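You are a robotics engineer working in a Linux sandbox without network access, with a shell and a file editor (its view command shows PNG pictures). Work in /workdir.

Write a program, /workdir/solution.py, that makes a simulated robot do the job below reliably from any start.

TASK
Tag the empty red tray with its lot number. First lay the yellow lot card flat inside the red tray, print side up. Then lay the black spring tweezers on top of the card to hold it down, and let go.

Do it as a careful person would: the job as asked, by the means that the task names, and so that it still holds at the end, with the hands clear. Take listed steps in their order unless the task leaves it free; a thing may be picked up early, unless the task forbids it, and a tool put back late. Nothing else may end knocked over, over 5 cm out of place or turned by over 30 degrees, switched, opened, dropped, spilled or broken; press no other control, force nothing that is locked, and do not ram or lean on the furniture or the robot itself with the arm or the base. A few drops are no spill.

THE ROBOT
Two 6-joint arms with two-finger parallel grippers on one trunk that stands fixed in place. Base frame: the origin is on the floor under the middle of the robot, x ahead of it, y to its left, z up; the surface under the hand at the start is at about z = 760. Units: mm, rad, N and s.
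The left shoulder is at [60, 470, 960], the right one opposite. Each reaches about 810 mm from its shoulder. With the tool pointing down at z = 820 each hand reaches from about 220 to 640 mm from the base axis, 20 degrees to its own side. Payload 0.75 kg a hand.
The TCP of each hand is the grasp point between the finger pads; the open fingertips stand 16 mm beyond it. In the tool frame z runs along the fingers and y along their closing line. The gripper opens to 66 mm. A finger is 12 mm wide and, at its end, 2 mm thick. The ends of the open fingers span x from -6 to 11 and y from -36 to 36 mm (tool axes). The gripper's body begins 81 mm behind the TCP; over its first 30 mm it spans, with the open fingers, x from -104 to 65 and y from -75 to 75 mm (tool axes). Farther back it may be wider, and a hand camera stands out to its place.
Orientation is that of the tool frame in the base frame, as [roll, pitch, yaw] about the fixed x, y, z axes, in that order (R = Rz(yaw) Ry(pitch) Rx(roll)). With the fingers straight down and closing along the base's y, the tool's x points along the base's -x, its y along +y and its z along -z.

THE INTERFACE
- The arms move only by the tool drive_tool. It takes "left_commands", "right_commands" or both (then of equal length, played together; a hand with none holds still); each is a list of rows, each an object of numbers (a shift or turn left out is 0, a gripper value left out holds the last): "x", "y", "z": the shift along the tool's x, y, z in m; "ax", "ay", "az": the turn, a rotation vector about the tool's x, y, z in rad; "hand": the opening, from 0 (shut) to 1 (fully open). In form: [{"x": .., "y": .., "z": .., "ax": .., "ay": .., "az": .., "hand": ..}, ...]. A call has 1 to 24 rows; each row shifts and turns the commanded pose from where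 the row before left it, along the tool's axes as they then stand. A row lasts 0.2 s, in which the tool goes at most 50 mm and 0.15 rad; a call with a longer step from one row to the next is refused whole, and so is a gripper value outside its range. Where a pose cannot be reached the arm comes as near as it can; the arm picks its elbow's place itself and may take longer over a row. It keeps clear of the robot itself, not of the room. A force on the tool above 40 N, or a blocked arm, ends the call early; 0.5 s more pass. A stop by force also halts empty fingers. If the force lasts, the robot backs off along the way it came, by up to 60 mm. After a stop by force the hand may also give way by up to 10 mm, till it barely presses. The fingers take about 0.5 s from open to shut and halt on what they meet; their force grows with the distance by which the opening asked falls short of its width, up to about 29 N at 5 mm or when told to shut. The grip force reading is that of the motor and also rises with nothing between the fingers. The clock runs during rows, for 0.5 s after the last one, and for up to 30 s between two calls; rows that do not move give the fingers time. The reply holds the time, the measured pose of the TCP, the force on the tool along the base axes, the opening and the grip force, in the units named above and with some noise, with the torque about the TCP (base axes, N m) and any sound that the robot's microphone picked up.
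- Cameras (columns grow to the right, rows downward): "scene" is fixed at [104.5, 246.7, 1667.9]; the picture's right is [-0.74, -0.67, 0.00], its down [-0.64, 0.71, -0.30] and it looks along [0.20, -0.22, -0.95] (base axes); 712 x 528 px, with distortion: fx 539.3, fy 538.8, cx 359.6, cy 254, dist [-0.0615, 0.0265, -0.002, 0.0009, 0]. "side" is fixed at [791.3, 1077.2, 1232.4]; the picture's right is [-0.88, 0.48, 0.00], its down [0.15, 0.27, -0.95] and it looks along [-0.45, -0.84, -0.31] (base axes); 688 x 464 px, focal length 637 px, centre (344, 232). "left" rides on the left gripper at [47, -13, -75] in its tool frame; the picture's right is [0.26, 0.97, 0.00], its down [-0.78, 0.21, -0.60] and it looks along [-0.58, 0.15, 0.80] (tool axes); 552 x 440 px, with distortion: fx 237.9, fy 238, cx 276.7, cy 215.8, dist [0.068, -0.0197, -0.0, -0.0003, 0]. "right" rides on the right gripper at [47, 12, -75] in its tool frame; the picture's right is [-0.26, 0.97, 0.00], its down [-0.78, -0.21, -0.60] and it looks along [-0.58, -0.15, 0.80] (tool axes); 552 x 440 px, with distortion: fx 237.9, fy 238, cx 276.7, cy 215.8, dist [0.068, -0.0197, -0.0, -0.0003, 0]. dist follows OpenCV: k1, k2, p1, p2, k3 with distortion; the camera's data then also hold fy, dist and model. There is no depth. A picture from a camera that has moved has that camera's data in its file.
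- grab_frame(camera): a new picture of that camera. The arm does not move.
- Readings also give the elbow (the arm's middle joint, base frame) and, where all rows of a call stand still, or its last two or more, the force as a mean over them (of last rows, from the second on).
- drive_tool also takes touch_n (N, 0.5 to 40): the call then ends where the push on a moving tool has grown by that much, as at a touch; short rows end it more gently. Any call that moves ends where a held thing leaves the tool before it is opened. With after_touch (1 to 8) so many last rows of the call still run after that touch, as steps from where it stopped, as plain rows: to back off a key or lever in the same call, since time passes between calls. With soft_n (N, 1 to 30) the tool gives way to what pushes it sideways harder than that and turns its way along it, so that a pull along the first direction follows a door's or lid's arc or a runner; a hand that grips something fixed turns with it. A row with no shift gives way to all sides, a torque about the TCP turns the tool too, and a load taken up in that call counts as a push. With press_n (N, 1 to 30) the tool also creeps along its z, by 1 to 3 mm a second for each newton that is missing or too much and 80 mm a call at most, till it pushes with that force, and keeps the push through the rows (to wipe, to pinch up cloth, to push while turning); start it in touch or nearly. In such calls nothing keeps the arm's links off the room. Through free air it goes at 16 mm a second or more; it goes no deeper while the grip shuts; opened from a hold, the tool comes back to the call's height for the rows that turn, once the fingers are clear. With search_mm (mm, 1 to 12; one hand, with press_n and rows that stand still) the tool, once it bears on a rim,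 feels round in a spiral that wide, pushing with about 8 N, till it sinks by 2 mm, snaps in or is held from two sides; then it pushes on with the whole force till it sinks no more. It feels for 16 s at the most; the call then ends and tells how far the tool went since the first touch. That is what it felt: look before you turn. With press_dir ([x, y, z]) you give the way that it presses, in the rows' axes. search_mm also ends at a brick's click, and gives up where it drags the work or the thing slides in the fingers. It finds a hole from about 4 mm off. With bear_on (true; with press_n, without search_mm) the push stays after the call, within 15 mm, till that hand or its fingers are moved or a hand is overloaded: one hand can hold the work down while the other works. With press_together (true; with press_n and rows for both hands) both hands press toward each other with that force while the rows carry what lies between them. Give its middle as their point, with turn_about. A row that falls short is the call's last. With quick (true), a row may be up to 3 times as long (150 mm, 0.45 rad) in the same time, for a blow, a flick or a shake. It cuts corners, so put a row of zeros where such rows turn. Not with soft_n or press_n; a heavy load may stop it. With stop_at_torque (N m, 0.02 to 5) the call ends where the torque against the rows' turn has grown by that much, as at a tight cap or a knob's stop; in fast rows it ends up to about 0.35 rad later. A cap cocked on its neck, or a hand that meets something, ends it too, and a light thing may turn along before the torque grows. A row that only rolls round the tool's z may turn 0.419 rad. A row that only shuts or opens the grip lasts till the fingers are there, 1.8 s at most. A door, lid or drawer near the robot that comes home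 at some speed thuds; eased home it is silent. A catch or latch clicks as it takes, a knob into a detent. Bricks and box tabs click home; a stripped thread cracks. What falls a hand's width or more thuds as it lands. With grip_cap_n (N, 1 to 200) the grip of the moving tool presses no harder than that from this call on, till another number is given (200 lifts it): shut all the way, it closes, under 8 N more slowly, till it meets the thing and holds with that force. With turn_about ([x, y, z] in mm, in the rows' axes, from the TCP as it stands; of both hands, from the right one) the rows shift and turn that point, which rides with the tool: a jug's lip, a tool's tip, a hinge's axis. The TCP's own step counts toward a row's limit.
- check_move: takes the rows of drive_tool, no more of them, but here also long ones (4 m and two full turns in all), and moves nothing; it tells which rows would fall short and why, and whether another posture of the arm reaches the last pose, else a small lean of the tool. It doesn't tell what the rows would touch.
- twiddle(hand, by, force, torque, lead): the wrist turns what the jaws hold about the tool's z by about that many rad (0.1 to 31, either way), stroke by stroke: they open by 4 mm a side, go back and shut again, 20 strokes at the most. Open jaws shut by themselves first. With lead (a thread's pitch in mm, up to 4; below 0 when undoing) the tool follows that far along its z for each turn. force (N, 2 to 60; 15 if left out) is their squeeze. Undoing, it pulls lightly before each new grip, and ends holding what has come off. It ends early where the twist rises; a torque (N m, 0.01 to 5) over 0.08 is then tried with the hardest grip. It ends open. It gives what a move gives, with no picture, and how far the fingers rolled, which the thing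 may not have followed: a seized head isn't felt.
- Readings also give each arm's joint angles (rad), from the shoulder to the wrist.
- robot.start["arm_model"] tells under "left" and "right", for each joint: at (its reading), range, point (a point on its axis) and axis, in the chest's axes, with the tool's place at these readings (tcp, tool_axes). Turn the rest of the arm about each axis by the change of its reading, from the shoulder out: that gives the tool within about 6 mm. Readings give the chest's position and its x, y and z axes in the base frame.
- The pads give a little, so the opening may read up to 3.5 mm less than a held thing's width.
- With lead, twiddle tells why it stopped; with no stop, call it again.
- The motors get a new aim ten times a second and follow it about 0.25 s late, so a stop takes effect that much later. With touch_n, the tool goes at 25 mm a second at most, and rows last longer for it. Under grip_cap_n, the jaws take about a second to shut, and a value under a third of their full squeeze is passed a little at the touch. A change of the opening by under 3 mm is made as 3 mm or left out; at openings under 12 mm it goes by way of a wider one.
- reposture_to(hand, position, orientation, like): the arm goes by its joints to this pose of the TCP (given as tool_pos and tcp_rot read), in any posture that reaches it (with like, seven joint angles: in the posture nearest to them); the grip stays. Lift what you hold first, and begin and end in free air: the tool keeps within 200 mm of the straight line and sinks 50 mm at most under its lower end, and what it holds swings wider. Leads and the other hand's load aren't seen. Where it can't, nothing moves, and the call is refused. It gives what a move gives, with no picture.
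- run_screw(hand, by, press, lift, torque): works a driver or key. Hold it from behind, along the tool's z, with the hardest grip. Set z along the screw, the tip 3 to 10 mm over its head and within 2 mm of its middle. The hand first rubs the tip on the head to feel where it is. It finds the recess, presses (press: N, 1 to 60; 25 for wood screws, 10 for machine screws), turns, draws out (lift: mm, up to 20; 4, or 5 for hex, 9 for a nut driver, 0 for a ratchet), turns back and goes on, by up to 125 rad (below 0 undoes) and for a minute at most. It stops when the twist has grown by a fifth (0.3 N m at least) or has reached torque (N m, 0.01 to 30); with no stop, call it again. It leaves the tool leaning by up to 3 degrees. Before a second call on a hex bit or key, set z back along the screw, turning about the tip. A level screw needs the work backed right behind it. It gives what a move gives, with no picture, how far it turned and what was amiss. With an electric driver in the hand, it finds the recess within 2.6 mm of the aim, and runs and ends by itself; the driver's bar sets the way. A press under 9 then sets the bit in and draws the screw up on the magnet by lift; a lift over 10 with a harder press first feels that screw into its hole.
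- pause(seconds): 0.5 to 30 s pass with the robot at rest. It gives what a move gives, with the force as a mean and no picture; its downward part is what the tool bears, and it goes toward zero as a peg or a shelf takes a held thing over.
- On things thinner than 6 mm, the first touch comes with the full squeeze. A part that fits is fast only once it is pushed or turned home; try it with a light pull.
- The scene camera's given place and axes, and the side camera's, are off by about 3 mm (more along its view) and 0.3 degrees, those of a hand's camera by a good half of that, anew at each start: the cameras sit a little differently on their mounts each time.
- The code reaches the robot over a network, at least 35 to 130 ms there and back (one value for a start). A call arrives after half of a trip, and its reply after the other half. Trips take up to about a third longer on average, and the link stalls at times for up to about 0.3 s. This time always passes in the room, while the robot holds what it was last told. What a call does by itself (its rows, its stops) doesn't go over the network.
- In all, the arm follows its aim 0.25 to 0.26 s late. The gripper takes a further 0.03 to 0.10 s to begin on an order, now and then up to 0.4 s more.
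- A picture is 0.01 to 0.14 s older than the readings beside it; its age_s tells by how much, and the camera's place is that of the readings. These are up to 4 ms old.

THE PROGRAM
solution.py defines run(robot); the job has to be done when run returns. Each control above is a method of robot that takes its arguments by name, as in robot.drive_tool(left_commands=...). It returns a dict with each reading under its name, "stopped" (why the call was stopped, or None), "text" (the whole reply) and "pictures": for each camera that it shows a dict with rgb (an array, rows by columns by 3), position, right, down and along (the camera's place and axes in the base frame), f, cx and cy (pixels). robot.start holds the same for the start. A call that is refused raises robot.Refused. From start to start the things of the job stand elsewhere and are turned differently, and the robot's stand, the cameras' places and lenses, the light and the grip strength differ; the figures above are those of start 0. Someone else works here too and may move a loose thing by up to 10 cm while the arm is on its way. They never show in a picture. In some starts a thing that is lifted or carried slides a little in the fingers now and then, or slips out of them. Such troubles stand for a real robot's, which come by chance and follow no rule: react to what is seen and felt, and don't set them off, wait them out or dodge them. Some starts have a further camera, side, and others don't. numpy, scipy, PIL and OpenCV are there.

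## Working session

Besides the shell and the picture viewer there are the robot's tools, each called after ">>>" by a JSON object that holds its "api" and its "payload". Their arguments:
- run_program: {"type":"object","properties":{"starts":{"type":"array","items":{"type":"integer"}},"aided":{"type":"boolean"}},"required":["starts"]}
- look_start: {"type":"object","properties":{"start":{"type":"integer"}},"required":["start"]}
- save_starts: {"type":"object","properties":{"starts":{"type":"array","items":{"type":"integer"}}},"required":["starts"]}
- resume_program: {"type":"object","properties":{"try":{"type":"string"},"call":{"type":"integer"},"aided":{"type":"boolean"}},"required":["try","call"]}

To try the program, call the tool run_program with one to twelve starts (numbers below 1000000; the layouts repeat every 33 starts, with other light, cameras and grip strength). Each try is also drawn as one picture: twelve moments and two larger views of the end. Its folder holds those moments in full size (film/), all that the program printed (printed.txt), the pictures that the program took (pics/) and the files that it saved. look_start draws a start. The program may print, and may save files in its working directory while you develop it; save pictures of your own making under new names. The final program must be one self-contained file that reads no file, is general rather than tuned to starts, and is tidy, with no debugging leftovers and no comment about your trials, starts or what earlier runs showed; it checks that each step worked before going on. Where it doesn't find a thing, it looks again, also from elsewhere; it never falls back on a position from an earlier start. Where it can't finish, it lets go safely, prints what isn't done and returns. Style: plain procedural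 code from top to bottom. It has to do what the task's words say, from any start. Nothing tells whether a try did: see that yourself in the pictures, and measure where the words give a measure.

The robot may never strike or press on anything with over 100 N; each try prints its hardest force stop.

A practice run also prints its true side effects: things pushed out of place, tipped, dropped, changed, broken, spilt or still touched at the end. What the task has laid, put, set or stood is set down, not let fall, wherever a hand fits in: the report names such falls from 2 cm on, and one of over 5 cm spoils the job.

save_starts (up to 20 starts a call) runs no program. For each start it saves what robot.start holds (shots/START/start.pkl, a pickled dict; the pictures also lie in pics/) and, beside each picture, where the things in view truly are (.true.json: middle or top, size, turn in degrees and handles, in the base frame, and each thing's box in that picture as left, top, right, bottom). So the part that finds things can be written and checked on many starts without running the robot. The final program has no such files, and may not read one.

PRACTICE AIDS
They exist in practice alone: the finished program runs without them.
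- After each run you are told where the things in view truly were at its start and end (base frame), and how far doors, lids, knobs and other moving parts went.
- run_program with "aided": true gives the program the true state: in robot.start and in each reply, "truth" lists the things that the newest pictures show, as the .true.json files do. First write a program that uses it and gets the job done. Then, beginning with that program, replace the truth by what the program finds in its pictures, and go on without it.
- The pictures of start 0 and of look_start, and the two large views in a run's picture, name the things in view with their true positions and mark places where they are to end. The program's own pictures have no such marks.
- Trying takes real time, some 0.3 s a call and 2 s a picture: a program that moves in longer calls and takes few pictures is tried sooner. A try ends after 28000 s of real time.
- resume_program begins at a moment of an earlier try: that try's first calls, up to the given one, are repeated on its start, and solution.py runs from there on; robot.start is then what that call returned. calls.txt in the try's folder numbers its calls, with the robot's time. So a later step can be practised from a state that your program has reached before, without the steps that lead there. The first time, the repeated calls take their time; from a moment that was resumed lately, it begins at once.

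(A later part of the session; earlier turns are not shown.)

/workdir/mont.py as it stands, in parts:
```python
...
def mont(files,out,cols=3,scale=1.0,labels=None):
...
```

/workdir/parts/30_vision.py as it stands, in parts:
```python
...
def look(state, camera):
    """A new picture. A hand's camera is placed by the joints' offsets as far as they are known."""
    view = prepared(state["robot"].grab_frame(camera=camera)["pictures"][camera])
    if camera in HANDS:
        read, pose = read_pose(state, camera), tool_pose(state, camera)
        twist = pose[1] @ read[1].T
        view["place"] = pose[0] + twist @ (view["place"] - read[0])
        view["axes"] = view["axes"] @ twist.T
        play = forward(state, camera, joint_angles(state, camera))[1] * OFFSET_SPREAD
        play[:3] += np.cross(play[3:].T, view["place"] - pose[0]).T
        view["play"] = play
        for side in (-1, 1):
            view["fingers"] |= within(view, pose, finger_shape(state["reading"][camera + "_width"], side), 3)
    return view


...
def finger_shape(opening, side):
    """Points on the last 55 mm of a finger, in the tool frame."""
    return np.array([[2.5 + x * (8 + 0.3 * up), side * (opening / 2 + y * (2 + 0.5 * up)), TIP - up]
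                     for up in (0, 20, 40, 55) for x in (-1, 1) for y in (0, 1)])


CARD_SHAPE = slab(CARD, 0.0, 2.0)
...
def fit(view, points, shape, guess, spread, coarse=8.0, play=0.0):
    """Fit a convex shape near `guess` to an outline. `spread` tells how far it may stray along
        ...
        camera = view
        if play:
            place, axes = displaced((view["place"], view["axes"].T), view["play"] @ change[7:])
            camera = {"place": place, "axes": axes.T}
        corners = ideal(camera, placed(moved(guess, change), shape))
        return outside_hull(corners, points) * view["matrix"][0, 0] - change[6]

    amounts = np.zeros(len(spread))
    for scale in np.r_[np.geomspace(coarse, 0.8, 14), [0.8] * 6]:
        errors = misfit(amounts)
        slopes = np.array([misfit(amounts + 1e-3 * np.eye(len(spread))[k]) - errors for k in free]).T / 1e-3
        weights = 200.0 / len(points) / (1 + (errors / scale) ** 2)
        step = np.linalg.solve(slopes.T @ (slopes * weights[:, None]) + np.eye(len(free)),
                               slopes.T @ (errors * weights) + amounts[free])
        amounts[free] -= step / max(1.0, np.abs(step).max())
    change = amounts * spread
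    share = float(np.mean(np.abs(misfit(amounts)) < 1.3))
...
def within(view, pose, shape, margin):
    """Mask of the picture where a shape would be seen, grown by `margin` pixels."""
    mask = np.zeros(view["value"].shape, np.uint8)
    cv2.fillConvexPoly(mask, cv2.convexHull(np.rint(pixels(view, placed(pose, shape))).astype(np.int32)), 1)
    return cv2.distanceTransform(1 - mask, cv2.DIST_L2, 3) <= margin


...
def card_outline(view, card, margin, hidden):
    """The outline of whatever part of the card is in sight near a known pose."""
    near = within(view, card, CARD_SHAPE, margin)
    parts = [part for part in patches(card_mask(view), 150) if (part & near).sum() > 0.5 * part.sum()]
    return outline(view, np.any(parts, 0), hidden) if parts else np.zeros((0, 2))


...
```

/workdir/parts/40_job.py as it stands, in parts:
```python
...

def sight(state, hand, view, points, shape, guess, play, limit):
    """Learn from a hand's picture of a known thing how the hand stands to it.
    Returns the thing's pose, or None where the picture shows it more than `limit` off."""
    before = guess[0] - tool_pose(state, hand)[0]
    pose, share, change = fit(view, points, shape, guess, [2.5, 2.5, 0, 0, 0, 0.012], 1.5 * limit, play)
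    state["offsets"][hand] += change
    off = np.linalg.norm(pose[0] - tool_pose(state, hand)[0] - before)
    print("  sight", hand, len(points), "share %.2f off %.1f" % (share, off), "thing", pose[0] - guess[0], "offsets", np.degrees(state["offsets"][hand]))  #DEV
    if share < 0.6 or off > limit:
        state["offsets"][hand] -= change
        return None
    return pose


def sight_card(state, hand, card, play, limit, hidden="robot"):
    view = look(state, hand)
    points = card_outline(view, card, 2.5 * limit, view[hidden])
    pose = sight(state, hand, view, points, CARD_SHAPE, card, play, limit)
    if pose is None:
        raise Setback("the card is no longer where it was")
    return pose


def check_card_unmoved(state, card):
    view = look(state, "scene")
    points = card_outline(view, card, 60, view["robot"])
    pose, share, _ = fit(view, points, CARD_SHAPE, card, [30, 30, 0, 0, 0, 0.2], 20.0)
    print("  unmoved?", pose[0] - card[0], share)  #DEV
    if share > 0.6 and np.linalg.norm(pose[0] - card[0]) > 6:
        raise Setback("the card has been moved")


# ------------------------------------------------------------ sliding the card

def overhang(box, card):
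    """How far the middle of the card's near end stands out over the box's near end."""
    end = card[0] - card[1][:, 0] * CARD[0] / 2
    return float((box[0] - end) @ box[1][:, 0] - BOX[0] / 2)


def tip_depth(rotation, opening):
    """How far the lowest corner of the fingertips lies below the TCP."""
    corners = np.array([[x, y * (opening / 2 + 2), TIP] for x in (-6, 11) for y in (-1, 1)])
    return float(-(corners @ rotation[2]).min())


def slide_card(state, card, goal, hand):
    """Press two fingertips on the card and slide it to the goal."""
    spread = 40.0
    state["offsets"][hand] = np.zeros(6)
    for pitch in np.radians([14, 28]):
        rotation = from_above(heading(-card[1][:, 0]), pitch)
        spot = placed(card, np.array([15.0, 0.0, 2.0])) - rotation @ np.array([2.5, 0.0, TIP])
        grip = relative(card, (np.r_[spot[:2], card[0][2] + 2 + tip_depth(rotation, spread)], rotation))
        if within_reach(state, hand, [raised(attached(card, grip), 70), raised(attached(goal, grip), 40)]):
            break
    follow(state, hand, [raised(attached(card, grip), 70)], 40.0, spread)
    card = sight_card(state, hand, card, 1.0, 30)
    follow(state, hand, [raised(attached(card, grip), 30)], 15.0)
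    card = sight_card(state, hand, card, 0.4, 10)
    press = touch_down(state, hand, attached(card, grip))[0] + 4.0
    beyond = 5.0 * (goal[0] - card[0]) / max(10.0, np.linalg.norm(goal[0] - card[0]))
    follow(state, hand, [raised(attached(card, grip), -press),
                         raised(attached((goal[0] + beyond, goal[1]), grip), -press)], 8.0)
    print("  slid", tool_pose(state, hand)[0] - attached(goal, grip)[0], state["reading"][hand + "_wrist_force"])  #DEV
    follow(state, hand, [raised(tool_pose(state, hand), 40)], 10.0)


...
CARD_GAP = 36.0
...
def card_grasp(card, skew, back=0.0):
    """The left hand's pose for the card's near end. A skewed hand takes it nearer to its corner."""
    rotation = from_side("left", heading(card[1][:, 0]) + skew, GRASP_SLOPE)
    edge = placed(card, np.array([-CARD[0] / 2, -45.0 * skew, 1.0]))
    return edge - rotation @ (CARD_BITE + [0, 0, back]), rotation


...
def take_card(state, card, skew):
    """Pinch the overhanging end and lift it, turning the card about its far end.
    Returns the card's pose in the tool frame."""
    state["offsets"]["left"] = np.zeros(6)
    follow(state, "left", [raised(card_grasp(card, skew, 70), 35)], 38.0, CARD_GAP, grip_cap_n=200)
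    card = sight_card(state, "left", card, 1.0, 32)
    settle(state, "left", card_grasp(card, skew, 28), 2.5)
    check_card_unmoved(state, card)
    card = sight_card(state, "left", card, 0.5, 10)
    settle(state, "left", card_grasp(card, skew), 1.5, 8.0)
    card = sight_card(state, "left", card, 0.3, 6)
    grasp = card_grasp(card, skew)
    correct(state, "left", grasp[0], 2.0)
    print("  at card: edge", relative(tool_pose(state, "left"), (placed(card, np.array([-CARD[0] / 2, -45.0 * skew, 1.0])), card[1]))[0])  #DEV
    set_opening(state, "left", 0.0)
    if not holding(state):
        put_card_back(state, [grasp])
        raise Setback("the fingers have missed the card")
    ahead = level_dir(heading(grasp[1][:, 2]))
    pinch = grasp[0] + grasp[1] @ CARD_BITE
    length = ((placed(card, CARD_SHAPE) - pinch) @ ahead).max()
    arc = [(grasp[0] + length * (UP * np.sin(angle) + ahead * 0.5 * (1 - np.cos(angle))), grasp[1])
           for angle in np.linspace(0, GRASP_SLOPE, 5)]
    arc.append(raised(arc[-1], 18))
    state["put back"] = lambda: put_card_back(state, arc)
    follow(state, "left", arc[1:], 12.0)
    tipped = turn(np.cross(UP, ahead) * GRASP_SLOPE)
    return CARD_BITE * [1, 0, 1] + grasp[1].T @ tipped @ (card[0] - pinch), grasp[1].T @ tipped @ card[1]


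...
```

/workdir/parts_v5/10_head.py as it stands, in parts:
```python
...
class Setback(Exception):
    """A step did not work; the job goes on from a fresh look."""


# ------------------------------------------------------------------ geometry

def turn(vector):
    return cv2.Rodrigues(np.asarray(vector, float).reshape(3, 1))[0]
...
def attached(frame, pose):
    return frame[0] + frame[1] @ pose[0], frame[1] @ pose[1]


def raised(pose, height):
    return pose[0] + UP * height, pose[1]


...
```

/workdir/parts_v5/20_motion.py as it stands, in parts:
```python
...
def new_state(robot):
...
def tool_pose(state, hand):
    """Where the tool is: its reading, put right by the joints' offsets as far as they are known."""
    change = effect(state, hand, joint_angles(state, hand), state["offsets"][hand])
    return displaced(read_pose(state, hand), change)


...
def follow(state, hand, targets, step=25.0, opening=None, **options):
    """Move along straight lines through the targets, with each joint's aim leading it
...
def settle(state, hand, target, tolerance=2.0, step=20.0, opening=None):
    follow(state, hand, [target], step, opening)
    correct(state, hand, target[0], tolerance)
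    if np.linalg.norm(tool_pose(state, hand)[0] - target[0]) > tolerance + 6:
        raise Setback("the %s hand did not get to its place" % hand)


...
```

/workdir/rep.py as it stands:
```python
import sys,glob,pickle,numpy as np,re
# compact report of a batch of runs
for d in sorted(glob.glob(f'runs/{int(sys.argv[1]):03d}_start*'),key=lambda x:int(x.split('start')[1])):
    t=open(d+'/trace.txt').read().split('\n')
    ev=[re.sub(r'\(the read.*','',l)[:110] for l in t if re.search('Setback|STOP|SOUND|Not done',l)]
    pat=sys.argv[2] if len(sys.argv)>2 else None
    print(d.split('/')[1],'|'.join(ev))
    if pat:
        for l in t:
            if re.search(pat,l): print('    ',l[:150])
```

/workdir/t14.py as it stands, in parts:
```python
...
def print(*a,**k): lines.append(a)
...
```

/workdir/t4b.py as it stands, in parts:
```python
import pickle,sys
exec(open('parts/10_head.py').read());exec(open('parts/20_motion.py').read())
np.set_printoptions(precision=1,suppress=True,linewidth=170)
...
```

```bash
cd /workdir && python3 - <<'E'
p='parts/30_vision.py'
s=open(p).read()
s=s.replace('''    for scale in np.r_[np.geomspace(coarse, 0.8, 14), [0.8] * 6]:''','''    for scale in np.repeat(np.r_[np.geomspace(coarse, 0.8, 14), [0.8] * 6], 5 if play else 1):''')
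s=s.replace('''            view["fingers"] |= within(view, pose, finger_shape(state["reading"][camera + "_width"], side), 3)
''','''            view["fingers"] |= within(view, pose, finger_shape(state["reading"][camera + "_width"], side), 3)
        view["robot"] &= ndimage.binary_dilation(view["fingers"], iterations=12)
''')
open(p,'w').write(s)
E
grep -n '"robot"\]' parts/*.py | grep -v 'state\["robot"\]'
```

```text
parts/30_vision.py:17:        view["robot"] &= ndimage.binary_dilation(view["fingers"], iterations=12)
parts/30_vision.py:42:    view["robot"] = ndimage.binary_opening((value < 85) & (saturation < 0.3), iterations=2)
parts/30_vision.py:203:        points = outline(view, mask, view["robot"] | view["yellow"])
parts/30_vision.py:217:    return outline(view, np.any(parts, 0), view["robot"] | view["yellow"])
parts/30_vision.py:230:        points = outline(view, mask, view["robot"])
parts/30_vision.py:245:    return ~(view["teal"] | view["red"] | view["robot"]) & (view["value"] > 45)
parts/30_vision.py:254:    points = outline(view, parts[0], view["robot"] | view["yellow"] | (mask & ~band))
parts/40_job.py:88:    points = card_outline(view, card, 60, view["robot"])
parts/40_job.py:206:    pose, share, _ = fit(view, card_outline(view, card, 20, view["robot"]), CARD_SHAPE + middle, pinch,
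```

```bash
cd /workdir && python3 - <<'E'
p='parts/30_vision.py'
s=open(p).read()
s=s.replace('''        view["robot"] &= ndimage.binary_dilation(view["fingers"], iterations=12)
''','''        view["robot"] &= ndimage.binary_dilation(np.maximum.accumulate(view["fingers"]), iterations=12)
''')
open(p,'w').write(s)
E
cat > t22.py <<'E'
import sys,pickle,builtins,glob,time
exec(''.join(open(f).read() for f in sorted(glob.glob('parts/*.py'))))
from mont import mont
class R:
    def grab_frame(s,camera): return s.reply
ims=[]
for d in sys.argv[1:]:
  D=pickle.load(open('runs/'+d+'/log.pkl','rb'))
  n=0
  for l in D['log']:
    if l['call']=='grab_frame' and l['args']['camera']!='scene':
        cam=l['args']['camera']; r=R(); r.start=D['start']; r.reply=l['r']; st=new_state(r); st['reading']=l['last']
        v=look(st,cam); im=l['r']['pictures'][cam]['rgb'][:,:,::-1].copy(); im[v['robot']]=im[v['robot']]//2+np.uint8([100,0,100]); ims.append(im); n+=1
        if n>=8: break
mont(ims[:12],'v/a.png',4,0.6)
E
python3 t22.py 026_start121 024_start68
```

```text
(no output)
```

View /workdir/v/a.png

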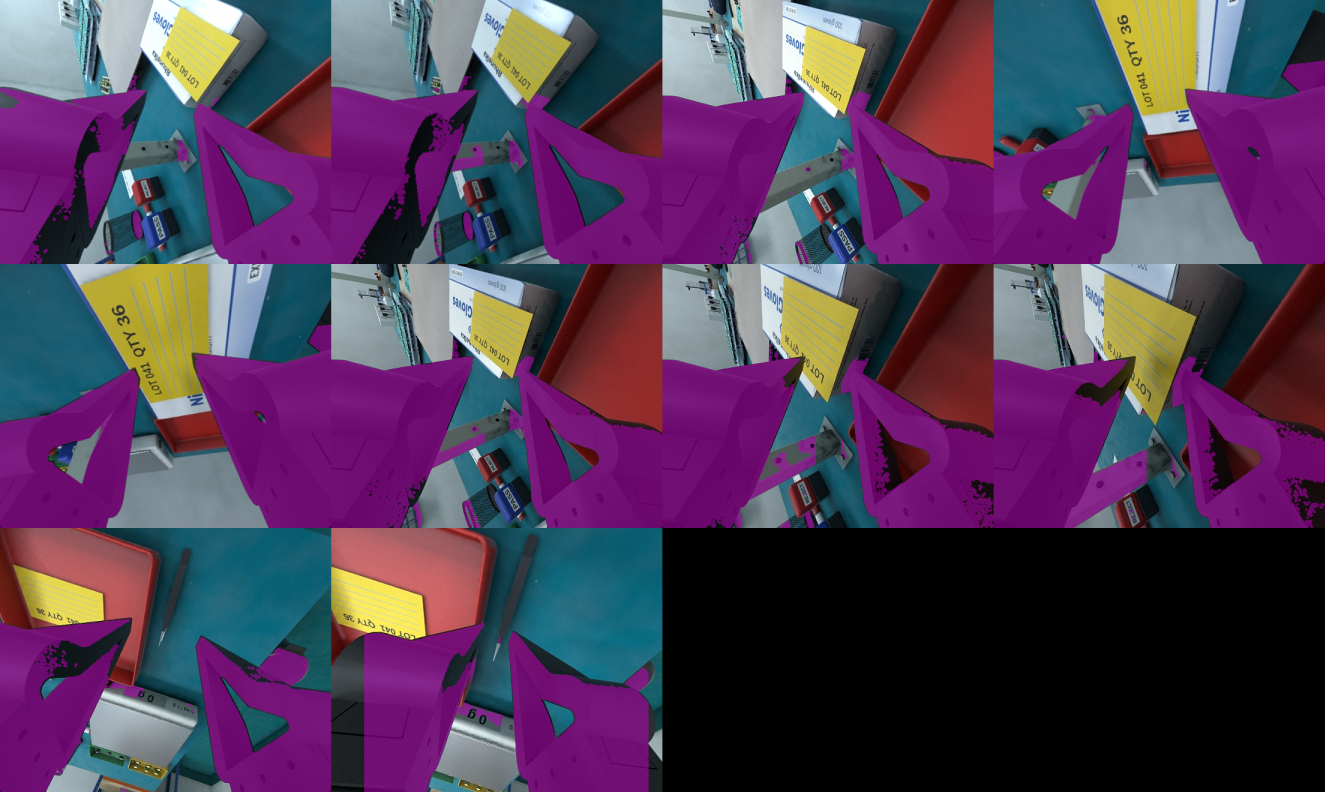

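```bash
cd /workdir && python3 - <<'E'
p='parts/30_vision.py'
s=open(p).read()
s=s.replace('''        view["robot"] &= ndimage.binary_dilation(np.maximum.accumulate(view["fingers"]), iterations=12)
''','''        behind_fingers = ndimage.binary_dilation(np.maximum.accumulate(view["fingers"]), iterations=12)
        view["robot"] = view["fingers"] | (view["robot"] & behind_fingers)
''')
open(p,'w').write(s)
p='parts/40_job.py'
s=open(p).read()
a=s.index('def sight(state'); b=s.index('# ------------------------------------------------------------ sliding the card')
s=s[:a]+'''def sight_card(state, hand, card, play, limit, hidden="robot"):
    """Learn from a hand's picture of the card how the hand stands to it, and return the card's pose.
    `play` is how far the joints' offsets are still in doubt, `limit` how far off the card may seem."""
    view = look(state, hand)
    before = card[0] - tool_pose(state, hand)[0]
    points = card_outline(view, card, 2.5 * limit, view[hidden])
    pose, share, change = fit(view, points, CARD_SHAPE, card, [2.5, 2.5, 0, 0, 0, 0.012], 1.5 * limit, play)
    state["offsets"][hand] += change
    off = np.linalg.norm(pose[0] - tool_pose(state, hand)[0] - before)
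    print("  sight", hand, len(points), "share %.2f off %.1f" % (share, off), "thing", pose[0] - card[0], "offsets", np.degrees(state["offsets"][hand]))  #DEV
    if share < 0.6 or off > limit:
        state["offsets"][hand] -= change
        raise Unseen("the %s hand does not see the card where it was" % hand)
    return pose


def check_card_unmoved(state, card):
    view = look(state, "scene")
    points = card_outline(view, card, 60, view["robot"])
    pose, share, _ = fit(view, points, CARD_SHAPE, card, [30, 30, 0, 0, 0, 0.2], 20.0)
    print("  unmoved?", pose[0] - card[0], share)  #DEV
    if share > 0.6 and np.linalg.norm(pose[0] - card[0]) > 6:
        raise Setback("the card has been moved")


def first_sight(state, hand, card, poses, opening):
    """Learn the joints' offsets afresh from the card, from the first of these poses that shows it."""
    state["offsets"][hand] = np.zeros(6)
    for pose in poses:
        follow(state, hand, [pose], 38.0, opening, grip_cap_n=200)
        try:
            seen = sight_card(state, hand, card, 1.0, 45)
        except Unseen:
            seen = None
        check_card_unmoved(state, card)
        if seen is not None:
            return seen
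    raise Setback("the %s hand does not find the card" % hand)


'''+s[b:]
s=s.replace('''    spread = 40.0
    state["offsets"][hand] = np.zeros(6)
''','''    spread = 40.0
''')
s=s.replace('''    follow(state, hand, [raised(attached(card, grip), 70)], 40.0, spread)
    card = sight_card(state, hand, card, 1.0, 30)
''','''    card = first_sight(state, hand, card, [raised(attached(card, grip), height) for height in (70, 95, 55)], spread)
''')
s=s.replace('''    state["offsets"]["left"] = np.zeros(6)
    follow(state, "left", [raised(card_grasp(card, skew, 70), 35)], 38.0, CARD_GAP, grip_cap_n=200)
    card = sight_card(state, "left", card, 1.0, 32)
    settle(state, "left", card_grasp(card, skew, 28), 2.5)
    check_card_unmoved(state, card)
''','''    lookouts = [raised(card_grasp(card, skew, back), height) for back, height in ((70, 35), (100, 20), (60, 55))]
    surveyed, card = card, first_sight(state, "left", card, lookouts, CARD_GAP)
    settle(state, "left", card_grasp(card, skew, 28), 2.5)
    check_card_unmoved(state, surveyed)
''')
open(p,'w').write(s)
p='parts/10_head.py'
s=open(p).read()
s=s.replace('''    """A step did not work; the job goes on from a fresh look."""
''','''    """A step did not work; the job goes on from a fresh look."""


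class Unseen(Setback):
    """A hand's picture does not show the card where it should be."""
''')
open(p,'w').write(s)
E
grep -n "sight(" parts/*.py; sh build.sh; grep -h "unmoved" runs/0[12]*/trace.txt | tail -30
```

```text
parts/40_job.py:88:def first_sight(state, hand, card, poses, opening):
parts/40_job.py:126:    card = first_sight(state, hand, card, [raised(attached(card, grip), height) for height in (70, 95, 55)], spread)
parts/40_job.py:166:    surveyed, card = card, first_sight(state, "left", card, lookouts, CARD_GAP)
[10]   unmoved? [-1.8   2.09  0.  ] 1.0
[8]   unmoved? [ 1.15 -0.75  0.  ] 0.9756944444444444
[8]   unmoved? [-2.35  3.11  0.  ] 1.0
[8]   unmoved? [-0.4  -0.34  0.  ] 1.0
[8]   unmoved? [-1.31  0.35  0.  ] 1.0
[11]   unmoved? [-0.37 -0.23  0.  ] 0.930921052631579
[11]   unmoved? [-0.85  0.87  0.  ] 1.0
[10]   unmoved? [0.49 0.64 0.  ] 1.0
[8]   unmoved? [-20.97 -48.9    0.  ] 1.0
[25]   unmoved? [-0.93  2.07  0.  ] 1.0
[8]   unmoved? [-0.01 -1.89  0.  ] 1.0
[8]   unmoved? [  7.26 -67.95   0.  ] 1.0
[25]   unmoved? [-0.31  0.14  0.  ] 1.0
[8]   unmoved? [-0.18 -0.71  0.  ] 1.0
[10]   unmoved? [-0.42 -0.18  0.  ] 0.9180327868852459
[8]   unmoved? [0.36 2.63 0.  ] 1.0
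[9]   unmoved? [  3.15 -78.91   0.  ] 1.0
[27]   unmoved? [0.43 0.64 0.  ] 1.0
[8]   unmoved? [-0.1  -1.67  0.  ] 1.0
[9]   unmoved? [  8.12 -67.4    0.  ] 1.0
[27]   unmoved? [-0.34  0.36  0.  ] 1.0
[8]   unmoved? [-0.25 -0.71  0.  ] 1.0
[8]   unmoved? [ -9.97 -68.63   0.  ] 0.5373134328358209
[38]   unmoved? [1.22 0.52 0.  ] 1.0
[8]   unmoved? [ 14.35 -65.6    0.  ] 1.0
[24]   unmoved? [-2.05  1.65  0.  ] 1.0
[10]   unmoved? [-0.83  4.59  0.  ] 1.0
[8]   unmoved? [-0.68  1.65  0.  ] 1.0
[8]   unmoved? [ 0.21 -1.6   0.  ] 0.9363295880149812
[8]   unmoved? [-1.19  2.78  0.  ] 1.0
```

>>> {"api": "run_program", "payload": {"starts": [121,131,132,133,134,135,136,137], "aided": true}}

```text
start 121: the program ran to its end; ended at 91 s after 55 calls; force stops 0; side effects: none; picture: runs/027_start121/film.png
truly, at the start (base frame, mm): lot 041 route card middle [420.0, -83.0, 827.0], turned -90.0 degrees; red reject tray top [362.0, 147.0, 764.0], turned -92.0 degrees; tweezers middle [367.0, 325.0, 761.0], turned -171.0 degrees; box of nitrile gloves middle [420.0, -143.0, 793.0], turned -90.0 degrees; red reject tray middle [362.0, 147.0, 780.0], turned -92.0 degrees; tweezer leg middle [370.0, 326.0, 770.0], turned to 10.6 degrees (shut 11.0, open 0.0); tare key middle [528.0, 160.0, 786.0], slid to -0.0 (shut 0.0, open 2.0); bench scale middle [650.0, 240.0, 786.0], turned -90.0 degrees; reject stamp middle [720.0, -10.0, 795.0], turned -90.0 degrees; circuit board panel middle [540.0, -385.0, 769.0], turned 180.0 degrees; pass stamp middle [720.0, 70.0, 795.0], turned -90.0 degrees
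truly, at the end (base frame, mm): lot 041 route card middle [366.0, 119.0, 765.0], turned -92.0 degrees; red reject tray top [362.0, 147.0, 764.0], turned -92.0 degrees; tweezers middle [365.0, 119.0, 767.0], turned -92.0 degrees; plastic separator sheet middle [429.0, -551.0, 800.0], turned -90.0 degrees; cardboard cover sheet middle [466.0, -521.0, 803.0], turned -90.0 degrees; plastic separator sheet middle [448.0, -556.0, 779.0], turned -90.0 degrees
truly, parts that move: tweezer leg turns from 11 (shut) to 0 (open) degrees: 10.6 at the start, 9.5 to 10.6 on the way, 10.6 at the end; tare key slides from 0 (shut) to 2 (open) mm: -0 at the start, -0 to -0 on the way, -0 at the end
The card lies in the tray and the tweezers lie on it.

start 131: the program ran to its end; ended at 88 s after 49 calls; force stops 0; side effects: none; picture: runs/027_start131/film.png
truly, at the start (base frame, mm): lot 041 route card middle [470.0, -133.0, 827.0], turned -90.0 degrees; red reject tray top [387.0, 98.0, 764.0], turned 175.0 degrees; tweezers middle [452.0, 233.0, 761.0], turned 171.0 degrees; red reject tray middle [387.0, 98.0, 780.0], turned 175.0 degrees; box of nitrile gloves middle [470.0, -193.0, 793.0], turned -90.0 degrees; tweezer leg middle [455.0, 233.0, 770.0], turned to 10.6 degrees (shut 11.0, open 0.0); bench lamp switch middle [592.0, -80.0, 1090.0], turned to 12.0 degrees (shut -12.0, open 12.0); tare key middle [578.0, 110.0, 786.0], slid to -0.0 (shut 0.0, open 2.0); bench scale middle [700.0, 190.0, 786.0], turned -90.0 degrees
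truly, at the end (base frame, mm): lot 041 route card middle [382.0, 77.0, 765.0], turned -94.0 degrees; red reject tray top [387.0, 98.0, 764.0], turned 175.0 degrees; tweezers middle [381.0, 77.0, 767.0], turned 85.0 degrees; plastic separator sheet middle [480.0, -601.0, 800.0], turned -90.0 degrees; cardboard cover sheet middle [517.0, -571.0, 803.0], turned -90.0 degrees; plastic separator sheet middle [498.0, -605.0, 779.0], turned -90.0 degrees; circuit board panel middle [415.0, -435.0, 769.0], turned 179.0 degrees
truly, parts that move: tweezer leg turns from 11 (shut) to 0 (open) degrees: 10.6 at the start, 10.6 to 10.7 on the way, 10.6 at the end; bench lamp switch turns from -12 (shut) to 12 (open) degrees: 12 at the start, 12 to 12 on the way, 12 at the end; tare key slides from 0 (shut) to 2 (open) mm: -0 at the start, -0 to -0 on the way, -0 at the end; top pedestal drawer slides from 0 (shut) to 455 (open) mm: 0 at the start, 0 to 0 on the way, 0 at the end
The card lies in the tray and the tweezers lie on it.

start 132: the program ran to its end; ended at 86 s after 51 calls; force stops 0; side effects: none; picture: runs/027_start132/film.png
truly, at the start (base frame, mm): lot 041 route card middle [420.0, -83.0, 827.0], turned -90.0 degrees; red reject tray top [377.0, 130.0, 764.0], turned -17.0 degrees; tweezers middle [342.0, 349.0, 761.0], turned 23.0 degrees; bench lamp switch middle [542.0, -30.0, 1090.0], turned to 12.0 degrees (shut -12.0, open 12.0); box of nitrile gloves middle [420.0, -143.0, 793.0], turned -90.0 degrees; tweezer leg middle [339.0, 347.0, 770.0], turned to 10.6 degrees (shut 11.0, open 0.0); tare key middle [528.0, 160.0, 786.0], slid to -0.0 (shut 0.0, open 2.0); bench scale middle [650.0, 240.0, 786.0], turned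 -90.0 degrees; red reject tray middle [377.0, 130.0, 780.0], turned -17.0 degrees; circuit board panel middle [365.0, -385.0, 769.0], turned 179.0 degrees; pass stamp middle [720.0, 70.0, 795.0], turned -90.0 degrees; circuit board panel middle [540.0, -385.0, 769.0], turned 180.0 degrees
truly, at the end (base frame, mm): lot 041 route card middle [371.0, 115.0, 765.0], turned -108.0 degrees; red reject tray top [377.0, 130.0, 764.0], turned -17.0 degrees; tweezers middle [376.0, 122.0, 767.0], turned 72.0 degrees; plastic separator sheet middle [429.0, -551.0, 800.0], turned -90.0 degrees; cardboard cover sheet middle [466.0, -521.0, 803.0], turned -90.0 degrees; plastic separator sheet middle [448.0, -556.0, 779.0], turned -90.0 degrees; circuit board panel middle [365.0, -385.0, 769.0], turned 179.0 degrees
truly, parts that move: bench lamp switch turns from -12 (shut) to 12 (open) degrees: 12 at the start, 12 to 12 on the way, 12 at the end; tweezer leg turns from 11 (shut) to 0 (open) degrees: 10.6 at the start, 9.3 to 10.7 on the way, 10.6 at the end; tare key slides from 0 (shut) to 2 (open) mm: -0 at the start, -0 to -0 on the way, -0 at the end
The card lies in the tray and the tweezers lie on it.

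start 133: the program ran to its end; ended at 89 s after 54 calls; force stops 0; side effects: none; picture: runs/027_start133/film.png
truly, at the start (base frame, mm): lot 041 route card middle [420.0, -83.0, 827.0], turned -90.0 degrees; red reject tray top [353.0, 142.0, 764.0], turned 167.0 degrees; tweezers middle [469.0, 349.0, 761.0], turned 122.0 degrees; bench lamp switch middle [542.0, -30.0, 1090.0], turned to 12.0 degrees (shut -12.0, open 12.0); red reject tray middle [353.0, 142.0, 780.0], turned 167.0 degrees; box of nitrile gloves middle [420.0, -143.0, 793.0], turned -90.0 degrees; tare key middle [528.0, 160.0, 786.0], slid to -0.0 (shut 0.0, open 2.0); tweezer leg middle [471.0, 347.0, 770.0], turned to 10.6 degrees (shut 11.0, open 0.0)
truly, at the end (base frame, mm): lot 041 route card middle [351.0, 121.0, 765.0], turned -102.0 degrees; red reject tray top [353.0, 142.0, 764.0], turned 167.0 degrees; tweezers middle [351.0, 121.0, 767.0], turned 78.0 degrees; plastic separator sheet middle [429.0, -551.0, 800.0], turned -90.0 degrees; cardboard cover sheet middle [466.0, -521.0, 803.0], turned -90.0 degrees; circuit board panel middle [365.0, -385.0, 769.0], turned 179.0 degrees; circuit board panel middle [540.0, -385.0, 769.0], turned 180.0 degrees
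truly, parts that move: bench lamp switch turns from -12 (shut) to 12 (open) degrees: 12 at the start, 12 to 12 on the way, 12 at the end; tare key slides from 0 (shut) to 2 (open) mm: -0 at the start, -0 to -0 on the way, -0 at the end; tweezer leg turns from 11 (shut) to 0 (open) degrees: 10.6 at the start, 10.3 to 10.6 on the way, 10.6 at the end
The card lies in the tray and the tweezers lie on it.

start 134: the program ran to its end; ended at 119 s after 62 calls; force stops 0; side effects: none; picture: runs/027_start134/film.png
truly, at the start (base frame, mm): lot 041 route card middle [420.0, -133.0, 827.0], turned -90.0 degrees; red reject tray top [400.0, 60.0, 764.0], turned -90.0 degrees; tweezers middle [351.0, 190.0, 761.0], turned -1.0 degrees; tweezer leg middle [348.0, 190.0, 770.0], turned to 10.6 degrees (shut 11.0, open 0.0); red reject tray middle [400.0, 60.0, 780.0], turned -90.0 degrees; bench lamp switch middle [542.0, -80.0, 1090.0], turned to 12.0 degrees (shut -12.0, open 12.0); tare key middle [528.0, 110.0, 786.0], slid to -0.0 (shut 0.0, open 2.0); box of nitrile gloves middle [420.0, -193.0, 793.0], turned -90.0 degrees; bench scale middle [650.0, 190.0, 786.0], turned -90.0 degrees; pass stamp middle [720.0, 20.0, 795.0], turned -90.0 degrees
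truly, at the end (base frame, mm): lot 041 route card middle [402.0, 34.0, 765.0], turned -90.0 degrees; red reject tray top [400.0, 60.0, 764.0], turned -90.0 degrees; tweezers middle [402.0, 35.0, 767.0], turned -90.0 degrees; plastic separator sheet middle [429.0, -601.0, 800.0], turned -90.0 degrees; cardboard cover sheet middle [466.0, -571.0, 803.0], turned -90.0 degrees; plastic separator sheet middle [448.0, -606.0, 779.0], turned -90.0 degrees; circuit board panel middle [540.0, -435.0, 769.0], turned 180.0 degrees
truly, parts that move: tweezer leg turns from 11 (shut) to 0 (open) degrees: 10.6 at the start, 8.2 to 10.6 on the way, 10.6 at the end; bench lamp switch turns from -12 (shut) to 12 (open) degrees: 12 at the start, 12 to 12 on the way, 12 at the end; tare key slides from 0 (shut) to 2 (open) mm: -0 at the start, -0 to -0 on the way, -0 at the end
The card lies in the tray and the tweezers lie on it.

start 135: the program ran to its end; ended at 108 s after 59 calls; force stops 0; side effects: none; picture: runs/027_start135/film.png
truly, at the start (base frame, mm): lot 041 route card middle [420.0, -183.0, 827.0], turned -90.0 degrees; red reject tray top [356.0, 24.0, 764.0], turned 172.0 degrees; tweezers middle [432.0, 207.0, 761.0], turned -48.0 degrees; bench lamp switch middle [542.0, -130.0, 1090.0], turned to 12.0 degrees (shut -12.0, open 12.0); box of nitrile gloves middle [420.0, -243.0, 793.0], turned -90.0 degrees; tweezer leg middle [430.0, 210.0, 770.0], turned to 10.6 degrees (shut 11.0, open 0.0); red reject tray middle [356.0, 24.0, 780.0], turned 172.0 degrees; tare key middle [528.0, 60.0, 786.0], slid to -0.0 (shut 0.0, open 2.0); bench scale middle [650.0, 140.0, 786.0], turned -90.0 degrees
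truly, at the end (base frame, mm): lot 041 route card middle [356.0, 5.0, 765.0], turned -97.0 degrees; red reject tray top [356.0, 24.0, 764.0], turned 172.0 degrees; tweezers middle [354.0, -11.0, 767.0], turned -97.0 degrees; plastic separator sheet middle [429.0, -651.0, 800.0], turned -90.0 degrees; cardboard cover sheet middle [466.0, -621.0, 803.0], turned -90.0 degrees; circuit board panel middle [365.0, -485.0, 769.0], turned 179.0 degrees; plastic separator sheet middle [448.0, -656.0, 779.0], turned -90.0 degrees; circuit board panel middle [540.0, -485.0, 769.0], turned 180.0 degrees
truly, parts that move: bench lamp switch turns from -12 (shut) to 12 (open) degrees: 12 at the start, 12 to 12 on the way, 12 at the end; tweezer leg turns from 11 (shut) to 0 (open) degrees: 10.6 at the start, 10 to 10.7 on the way, 10.6 at the end; tare key slides from 0 (shut) to 2 (open) mm: -0 at the start, -0 to -0 on the way, -0 at the end
Setback: the tweezers are no longer where they were
The card lies in the tray and the tweezers lie on it.

start 136: the program ran to its end; ended at 132 s after 75 calls; force stops 0; side effects: none; picture: runs/027_start136/film.png
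truly, at the start (base frame, mm): lot 041 route card middle [420.0, -33.0, 827.0], turned -90.0 degrees; red reject tray top [358.0, 182.0, 764.0], turned -21.0 degrees; tweezers middle [345.0, 400.0, 761.0], turned 81.0 degrees; bench lamp switch middle [542.0, 20.0, 1090.0], turned to 12.0 degrees (shut -12.0, open 12.0); box of nitrile gloves middle [420.0, -93.0, 793.0], turned -90.0 degrees; tweezer leg middle [345.0, 397.0, 770.0], turned to 10.6 degrees (shut 11.0, open 0.0); red reject tray middle [358.0, 182.0, 780.0], turned -21.0 degrees; tare key middle [528.0, 210.0, 786.0], slid to -0.0 (shut 0.0, open 2.0); bench scale middle [650.0, 290.0, 786.0], turned -90.0 degrees
truly, at the end (base frame, mm): lot 041 route card middle [358.0, 168.0, 765.0], turned -92.0 degrees; red reject tray top [358.0, 182.0, 764.0], turned -21.0 degrees; tweezers middle [359.0, 170.0, 767.0], turned 87.0 degrees; plastic separator sheet middle [430.0, -501.0, 800.0], turned -90.0 degrees; plastic separator sheet middle [448.0, -505.0, 779.0], turned -90.0 degrees; cardboard cover sheet middle [467.0, -471.0, 803.0], turned -90.0 degrees; circuit board panel middle [365.0, -335.0, 769.0], turned 179.0 degrees; rear panel of the work mat middle [477.0, -884.0, 773.0], turned 77.0 degrees
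truly, parts that move: bench lamp switch turns from -12 (shut) to 12 (open) degrees: 12 at the start, 12 to 12 on the way, 12 at the end; tweezer leg turns from 11 (shut) to 0 (open) degrees: 10.6 at the start, 10.5 to 10.6 on the way, 10.6 at the end; tare key slides from 0 (shut) to 2 (open) mm: -0 at the start, -0 to -0 on the way, -0 at the end; top pedestal drawer slides from 0 (shut) to 455 (open) mm: 0 at the start, 0 to 0 on the way, 0 at the end
Setback: the left hand does not see the card where it was
The card lies in the tray and the tweezers lie on it.

start 137: the program ran to its end; ended at 90 s after 52 calls; force stops 0; side effects: none; picture: runs/027_start137/film.png
truly, at the start (base frame, mm): lot 041 route card middle [420.0, -33.0, 827.0], turned -90.0 degrees; red reject tray top [362.0, 157.0, 764.0], turned 106.0 degrees; tweezers middle [337.0, 378.0, 761.0], turned -99.0 degrees; bench lamp switch middle [543.0, 20.0, 1090.0], turned to 12.0 degrees (shut -12.0, open 12.0); box of nitrile gloves middle [420.0, -93.0, 793.0], turned -90.0 degrees; tweezer leg middle [338.0, 381.0, 770.0], turned to 10.6 degrees (shut 11.0, open 0.0); red reject tray middle [362.0, 157.0, 780.0], turned 106.0 degrees; tare key middle [528.0, 210.0, 786.0], slid to -0.0 (shut 0.0, open 2.0); bench scale middle [650.0, 290.0, 786.0], turned -90.0 degrees; circuit board panel middle [540.0, -335.0, 769.0], turned 180.0 degrees; reject stamp middle [720.0, 40.0, 795.0], turned -90.0 degrees; pass stamp middle [720.0, 120.0, 795.0], turned -90.0 degrees
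truly, at the end (base frame, mm): lot 041 route card middle [367.0, 131.0, 765.0], turned -71.0 degrees; red reject tray top [362.0, 157.0, 764.0], turned 106.0 degrees; tweezers middle [368.0, 127.0, 767.0], turned -71.0 degrees; plastic separator sheet middle [429.0, -501.0, 800.0], turned -90.0 degrees; cardboard cover sheet middle [466.0, -471.0, 803.0], turned -90.0 degrees; rear panel of the work mat middle [476.0, -885.0, 773.0], turned 77.0 degrees
truly, parts that move: bench lamp switch turns from -12 (shut) to 12 (open) degrees: 12 at the start, 12 to 12 on the way, 12 at the end; tweezer leg turns from 11 (shut) to 0 (open) degrees: 10.6 at the start, 10 to 10.6 on the way, 10.6 at the end; tare key slides from 0 (shut) to 2 (open) mm: -0 at the start, -0 to -0 on the way, -0 at the end
The card lies in the tray and the tweezers lie on it.
```

```bash
cd /workdir && python3 rep.py 27 'sight|unmoved|at card|held|truth (set|carr)' | cut -c1-140 | head -110
```

```text
027_start121 
     [6]   sight left 341 share 1.00 off 25.1 thing [-0.59 -2.6   0.  ] offsets [-1.79 -0.66  0.33  6.71  0.87  5.44]
     [7]   unmoved? [0.06 0.01 0.  ] 1.0
     [12]   unmoved? [-0.06 -0.28  0.  ] 0.9707602339181286
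     [13]   sight left 442 share 0.96 off 1.4 thing [0.05 0.72 0.  ] offsets [-1.72 -0.65  0.38  6.61  0.87  5.85]
     [17]   sight left 494 share 1.00 off 0.4 thing [-0.1   0.11  0.  ] offsets [-1.72 -0.72  0.39  6.42  0.86  6.05]
     [18]   at card: edge [2.18 6.31 1.33]
     [22]   held [ 3.69  0.31 62.57] [-0.54 -1.33 -0.94] share 1.00
     [45]    truth carried 45 tweezers [364.0, 117.0, 871.0] -93.0 1 [868.0, 873.0]
     [46]   sight left 342 share 1.00 off 2.3 thing [-0.44  0.64  0.  ] offsets [-1.67 -0.51  0.42  6.34  0.59  5.88]
     [51]    truth set 51 tweezers [365.0, 119.0, 769.0] -92.0 1 [766.0, 771.0]
027_start131 
     [6]   sight left 357 share 1.00 off 6.1 thing [ 1.48 -1.59  0.  ] offsets [-0.   -0.08  0.31 -0.89  0.4  -1.44]
     [7]   unmoved? [ 0.05 -0.09  0.  ] 0.9965986394557823
     [9]   unmoved? [0.04 0.03 0.  ] 0.8996655518394648
     [10]   sight left 427 share 1.00 off 2.4 thing [0.43 0.34 0.  ] offsets [ 0.09  0.09  0.34 -0.7   0.29 -1.79]
     [14]   sight left 443 share 1.00 off 0.8 thing [0.29 0.33 0.  ] offsets [ 0.12  0.09  0.33 -0.65  0.28 -1.78]
     [14]   at card: edge [1.21 7.22 0.19]
     [18]   held [ 1.21  1.18 66.31] [-0.18  0.33  0.14] share 1.00
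     [40]    truth carried 40 tweezers [386.0, 72.0, 874.0] 87.0 7 [865.0, 882.0]
     [41]   sight left 341 share 1.00 off 6.3 thing [-1.4   2.19  0.  ] offsets [ 0.1   0.07  0.09 -0.6  -0.38 -1.36]
     [45]    truth set 45 tweezers [382.0, 77.0, 769.0] 86.0 2 [766.0, 772.0]
027_start132 
     [6]   sight left 346 share 0.99 off 14.2 thing [1.22 1.67 0.  ] offsets [ 1.25 -0.01 -0.03 -4.9  -1.09 -1.72]
     [7]   unmoved? [ 0.01 -0.29  0.  ] 1.0
     [9]   unmoved? [ 0.   -0.35  0.  ] 1.0
     [10]   sight left 435 share 1.00 off 2.3 thing [0.23 0.2  0.  ] offsets [ 1.29  0.22  0.02 -4.67 -1.12 -2.14]
     [15]   sight left 442 share 1.00 off 0.6 thing [0.3  0.32 0.  ] offsets [ 1.31  0.17  0.02 -4.82 -1.15 -2.03]
     [15]   at card: edge [1.01 7.15 1.76]
     [19]   held [ 0.92  0.52 71.12] [-0.58 -0.26 -0.66] share 1.00
     [42]    truth carried 42 tweezers [372.0, 114.0, 871.0] 72.0 2 [869.0, 874.0]
     [43]   sight left 356 share 1.00 off 8.0 thing [0.4  2.68 0.  ] offsets [ 1.6   0.14 -0.14 -4.03 -1.44 -1.78]
     [47]    truth set 47 tweezers [378.0, 122.0, 767.0] 72.0 1 [766.0, 769.0]
027_start133 
     [6]   sight left 360 share 1.00 off 7.5 thing [ 0.36 -2.55  0.  ] offsets [-0.82 -0.15  0.35  0.62  1.13 -0.71]
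     [7]   unmoved? [-0.01 -0.    0.  ] 1.0
     [9]   unmoved? [-0.03 -0.17  0.  ] 1.0
     [10]   sight left 430 share 1.00 off 1.0 thing [ 0.3  -0.52  0.  ] offsets [-0.83 -0.09  0.39  0.74  1.2  -0.83]
     [14]   sight left 475 share 1.00 off 0.4 thing [0.2  0.04 0.  ] offsets [-0.82 -0.1   0.4   0.69  1.21 -0.72]
     [14]   at card: edge [1.93 5.93 0.86]
     [18]   held [ 0.65 -0.62 68.61] [ 0.51 -1.74 -0.71] share 1.00
     [44]    truth carried 44 tweezers [353.0, 119.0, 872.0] 77.0 1 [870.0, 874.0]
     [45]   sight left 338 share 1.00 off 4.2 thing [-0.6   0.74  0.  ] offsets [-0.81 -0.28  0.19  0.49  0.92 -0.8 ]
     [50]    truth set 50 tweezers [351.0, 121.0, 768.0] 78.0 0 [767.0, 769.0]
027_start134 
     [6]   sight left 332 share 0.98 off 9.8 thing [-0.11  1.82  0.  ] offsets [ 0.88  0.17 -0.2  -2.35 -0.25 -0.65]
     [7]   unmoved? [-0.01  0.02  0.  ] 0.9908256880733946
     [9]   unmoved? [ 0.   -0.04  0.  ] 0.9902439024390244
     [10]   sight left 430 share 0.99 off 1.0 thing [ 0.11 -0.36  0.  ] offsets [ 0.87  0.34 -0.19 -1.87 -0.16 -1.01]
     [12]   sight left 458 share 0.99 off 0.3 thing [0.07 0.11 0.  ] offsets [ 0.88  0.34 -0.2  -1.79 -0.17 -1.06]
     [12]   at card: edge [2.91 6.78 1.42]
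     [16]   held [ 4.39 -0.49 65.88] [ 0.09 -1.52 -0.48] share 1.00
     [52]    truth carried 52 tweezers [404.0, 31.0, 875.0] -90.0 1 [873.0, 877.0]
     [53]   sight left 331 share 1.00 off 3.4 thing [-0.69  1.96  0.  ] offsets [ 0.94  0.41 -0.28 -1.88 -0.47 -0.72]
     [58]    truth set 58 tweezers [402.0, 35.0, 769.0] -90.0 1 [767.0, 771.0]
027_start135 [34] Setback: the tweezers are no longer where they were
     [6]   sight left 311 share 0.99 off 7.7 thing [ 1.15 -2.31  0.  ] offsets [-0.17 -0.2   0.51 -0.26  1.33 -0.14]
     [7]   unmoved? [-0.    0.04  0.  ] 1.0
     [9]   unmoved? [-0.01 -0.16  0.  ] 1.0
     [10]   sight left 426 share 1.00 off 1.1 thing [ 0.53 -1.03  0.  ] offsets [-0.19 -0.07  0.52  0.26  1.32 -0.57]
     [14]   sight left 483 share 1.00 off 0.5 thing [0.23 0.26 0.  ] offsets [-0.17 -0.11  0.53  0.09  1.34 -0.49]
     [15]   at card: edge [1.72 7.85 1.06]
     [19]   held [ 3.36  0.98 65.06] [-0.12 -0.12 -0.33] share 1.00
     [50]    truth carried 50 tweezers [356.0, -10.0, 873.0] -97.0 2 [870.0, 877.0]
     [51]   sight left 339 share 0.98 off 2.4 thing [-0.36  0.09  0.  ] offsets [-0.28 -0.13  0.47 -0.05  1.08 -0.26]
     [55]    truth set 55 tweezers [353.0, -10.0, 767.0] -97.0 0 [766.0, 769.0]
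027_start136 [12] Setback: the left hand does not see the card where it was
     [6]   sight left 353 share 0.99 off 6.5 thing [0.24 0.02 0.  ] offsets [ 0.27 -0.32  0.18 -1.47  0.76  1.94]
     [7]   unmoved? [0.01 0.   0.  ] 1.0
     [11]   unmoved? [ 14.48 -55.63   0.  ] 0.4755244755244755
     [12]   sight left 241 share 0.76 off 61.5 thing [  5.13 -38.35   0.  ] offsets [-3.18  1.54  1.98  1.8   4.95 -3.73]
     [16]   sight right 427 share 1.00 off 3.7 thing [-0.98  0.03  0.  ] offsets [-0.42 -0.08 -0.06  0.65  1.35  0.69]
     [17]   unmoved? [-0.1   0.18  0.  ] 0.9788732394366197
     [19]   sight right 454 share 1.00 off 0.7 thing [-1.35 -0.6   0.  ] offsets [-0.45 -0.07 -0.08  0.81  1.61  0.75]
     [27]   sight left 321 share 0.98 off 6.2 thing [0.12 0.06 0.  ] offsets [ 0.24 -0.34  0.13 -1.54  0.8   1.96]
     [28]   unmoved? [-0.01  0.02  0.  ] 1.0
     [32]   unmoved? [-0.01 -0.11  0.  ] 1.0
     [33]   sight left 421 share 1.00 off 1.0 thing [-0.14 -0.5   0.  ] offsets [ 0.2  -0.28  0.21 -1.44  1.    2.26]
     [37]   sight left 496 share 1.00 off 0.3 thing [0.14 0.16 0.  ] offsets [ 0.22 -0.3   0.23 -1.49  1.    2.39]
     [38]   at card: edge [1.34 7.89 2.58]
     [42]   held [ 1.98  0.19 63.74] [-0.36 -0.81 -1.82] share 1.00
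     [64]    truth carried 64 tweezers [359.0, 167.0, 869.0] 86.0 0 [867.0, 870.0]
     [65]   sight left 340 share 1.00 off 3.2 thing [-0.09  1.43  0.  ] offsets [ 0.39 -0.26  0.16 -1.4   0.85  2.17]
     [71]    truth set 71 tweezers [360.0, 170.0, 767.0] 87.0 0 [766.0, 769.0]
027_start137 
     [6]   sight left 318 share 0.98 off 15.6 thing [0.92 1.08 0.  ] offsets [ 0.72 -0.18  0.64 -4.14 -0.29  4.5 ]
     [7]   unmoved? [ 0.03 -0.37  0.  ] 1.0
     [10]   unmoved? [ 0.02 -0.42  0.  ] 1.0
     [11]   sight left 439 share 0.99 off 1.3 thing [0.03 0.16 0.  ] offsets [ 0.77 -0.12  0.69 -4.15 -0.21  4.68]
     [16]   sight left 452 share 0.99 off 0.3 thing [ 0.18 -0.19  0.  ] offsets [ 0.77 -0.12  0.7  -4.1  -0.18  4.71]
     [16]   at card: edge [1.83 7.18 1.25]
     [20]   held [ 1.53  0.33 73.28] [-0.1  -0.29  0.25] share 1.00
     [42]    truth carried 42 tweezers [373.0, 123.0, 869.0] -72.0 1 [867.0, 871.0]
     [43]   sight left 338 share 1.00 off 8.1 thing [-1.19  2.94  0.  ] offsets [ 0.88 -0.35  0.32 -3.69 -0.49  5.08]
     [48]    truth set 48 tweezers [371.0, 129.0, 768.0] -72.0 0 [766.0, 769.0]
```

```bash
cd /workdir && grep -v "laying\|truth  \|correct\|tweezers?" runs/027_start135/trace.txt | cut -c1-170 | tail -24; cat > off.py <<'E'
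import glob,re,sys,numpy as np
# along-axis offset of the tweezers in the hand, at pinch and when carried
import pickle
for d in sorted(glob.glob('runs/*_start*')):
    if int(d[5:8])<int(sys.argv[1]): continue
    try: t=open(d+'/trace.txt').read(); D=pickle.load(open(d+'/log.pkl','rb'))['log']
    except: continue
    o=[]
    for tag,k,c,y in re.findall(r'truth (taken|carried|set) (\d+) tweezers (\[.*?\]) (-?[\d.]+)',t):
        p=np.array(D[int(k)-1]['r']['left_tool_pos']); c=np.array(eval(c)); y=np.radians(float(y))
        o.append('%s %.0f'%(tag[0],(p-c)[:2]@[np.cos(y),np.sin(y)]))
    print(d[5:],' '.join(o))
E
python3 off.py 24
```

```text
[28] tweezers [427.4  209.44 760.  ] False lean 0.00 like 0.99 cramped False
[30]   tweezers found 110.0 [-2.37 -2.4   0.  ] 0.9999776426362973 False lean 0.00
[32]   tweezers seen [-5.6   0.44  0.  ] likeness 0.98 lean 0.00
[34]   tweezers seen [33.63  0.44  0.  ] likeness 0.03 lean -0.00
[34] Setback: the tweezers are no longer where they were
[36] survey tray [352.02  26.45 760.  ] 172 card [352.6    6.9  756.04] room 13.0 share 1.00
[36] way 2.0 clear 72.5 gap 21 hold 0 [ 0. 14.  0.]
[36] tweezers [338.11 242.69 760.  ] False lean 0.00 like 0.99 cramped False
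[38]   tweezers found 110.0 [-2.9  -1.15  0.  ] 0.9999881567705488 False lean 0.00
[40]   tweezers seen [-5.53  0.53  0.  ] likeness 0.98 lean 0.00
[42]   tweezers seen [-4.  -0.3  0. ] likeness 0.98 lean 0.00
[44]   touch 2.0 [ 0.2  -1.1  -1.04] 7.4 [0.7, -1.3, 6.3]
[45]   touch 5.0 [ 0.37 -1.15 -1.14] 7.4 [-10.3, 8.9, 20.9]
[46]   ease [ 0.37 -1.15 -1.14] [-9.0, 8.0, 12.3]
[47]   ease [ 0.27 -1.04 -1.01] [-5.9, 4.7, 1.3]
[48] tweezers width 9.1 [ 0.68 -0.22 -1.1 ]
[48]    truth taken 48 tweezers [342.0, 240.0, 762.0] -39.0 1 [760.0, 763.0]
[50]    truth carried 50 tweezers [356.0, -10.0, 873.0] -97.0 2 [870.0, 877.0]
[51]   sight left 339 share 0.98 off 2.4 thing [-0.36  0.09  0.  ] offsets [-0.28 -0.13  0.47 -0.05  1.08 -0.26]
[54]   touch 2.0 [ 0.1  -2.01  0.15] 4.7 [-8.2, 13.9, 9.3]
[55]   ease [ 0.2  -2.21  0.15] [-9.5, 13.7, 4.6]
[55]    truth set 55 tweezers [353.0, -10.0, 767.0] -97.0 0 [766.0, 769.0]
[59] survey tray [352.05  26.42 760.  ] 172 card [352.69   6.78 754.05] room 13.1 share 1.00
[59] The card lies in the tray and the tweezers lie on it.
024_start67 t -5 c -7 s -8
024_start68 t -5 t 3 c -1 s -1
024_start77 t -2 t 2 c 6 s 7
024_start78 t -1 c 1 s 2
024_start87 t -5 t -8 c -9 s -8
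024_start97 t 3 t -11 t -11 t -12 t -8 t -8 c -10 s -10
026_start121 
027_start121 t -4 c 3 s 5
027_start131 t 0 c -1 s -2
027_start132 t -2 c 2 s 2
027_start133 t -5 c -7 s -7
027_start134 t -8 t -0 c -5 s -4
027_start135 t -10 c -10 s -11
027_start136 t -4 c -6 s -4
027_start137 t -6 c -6 s -6
```

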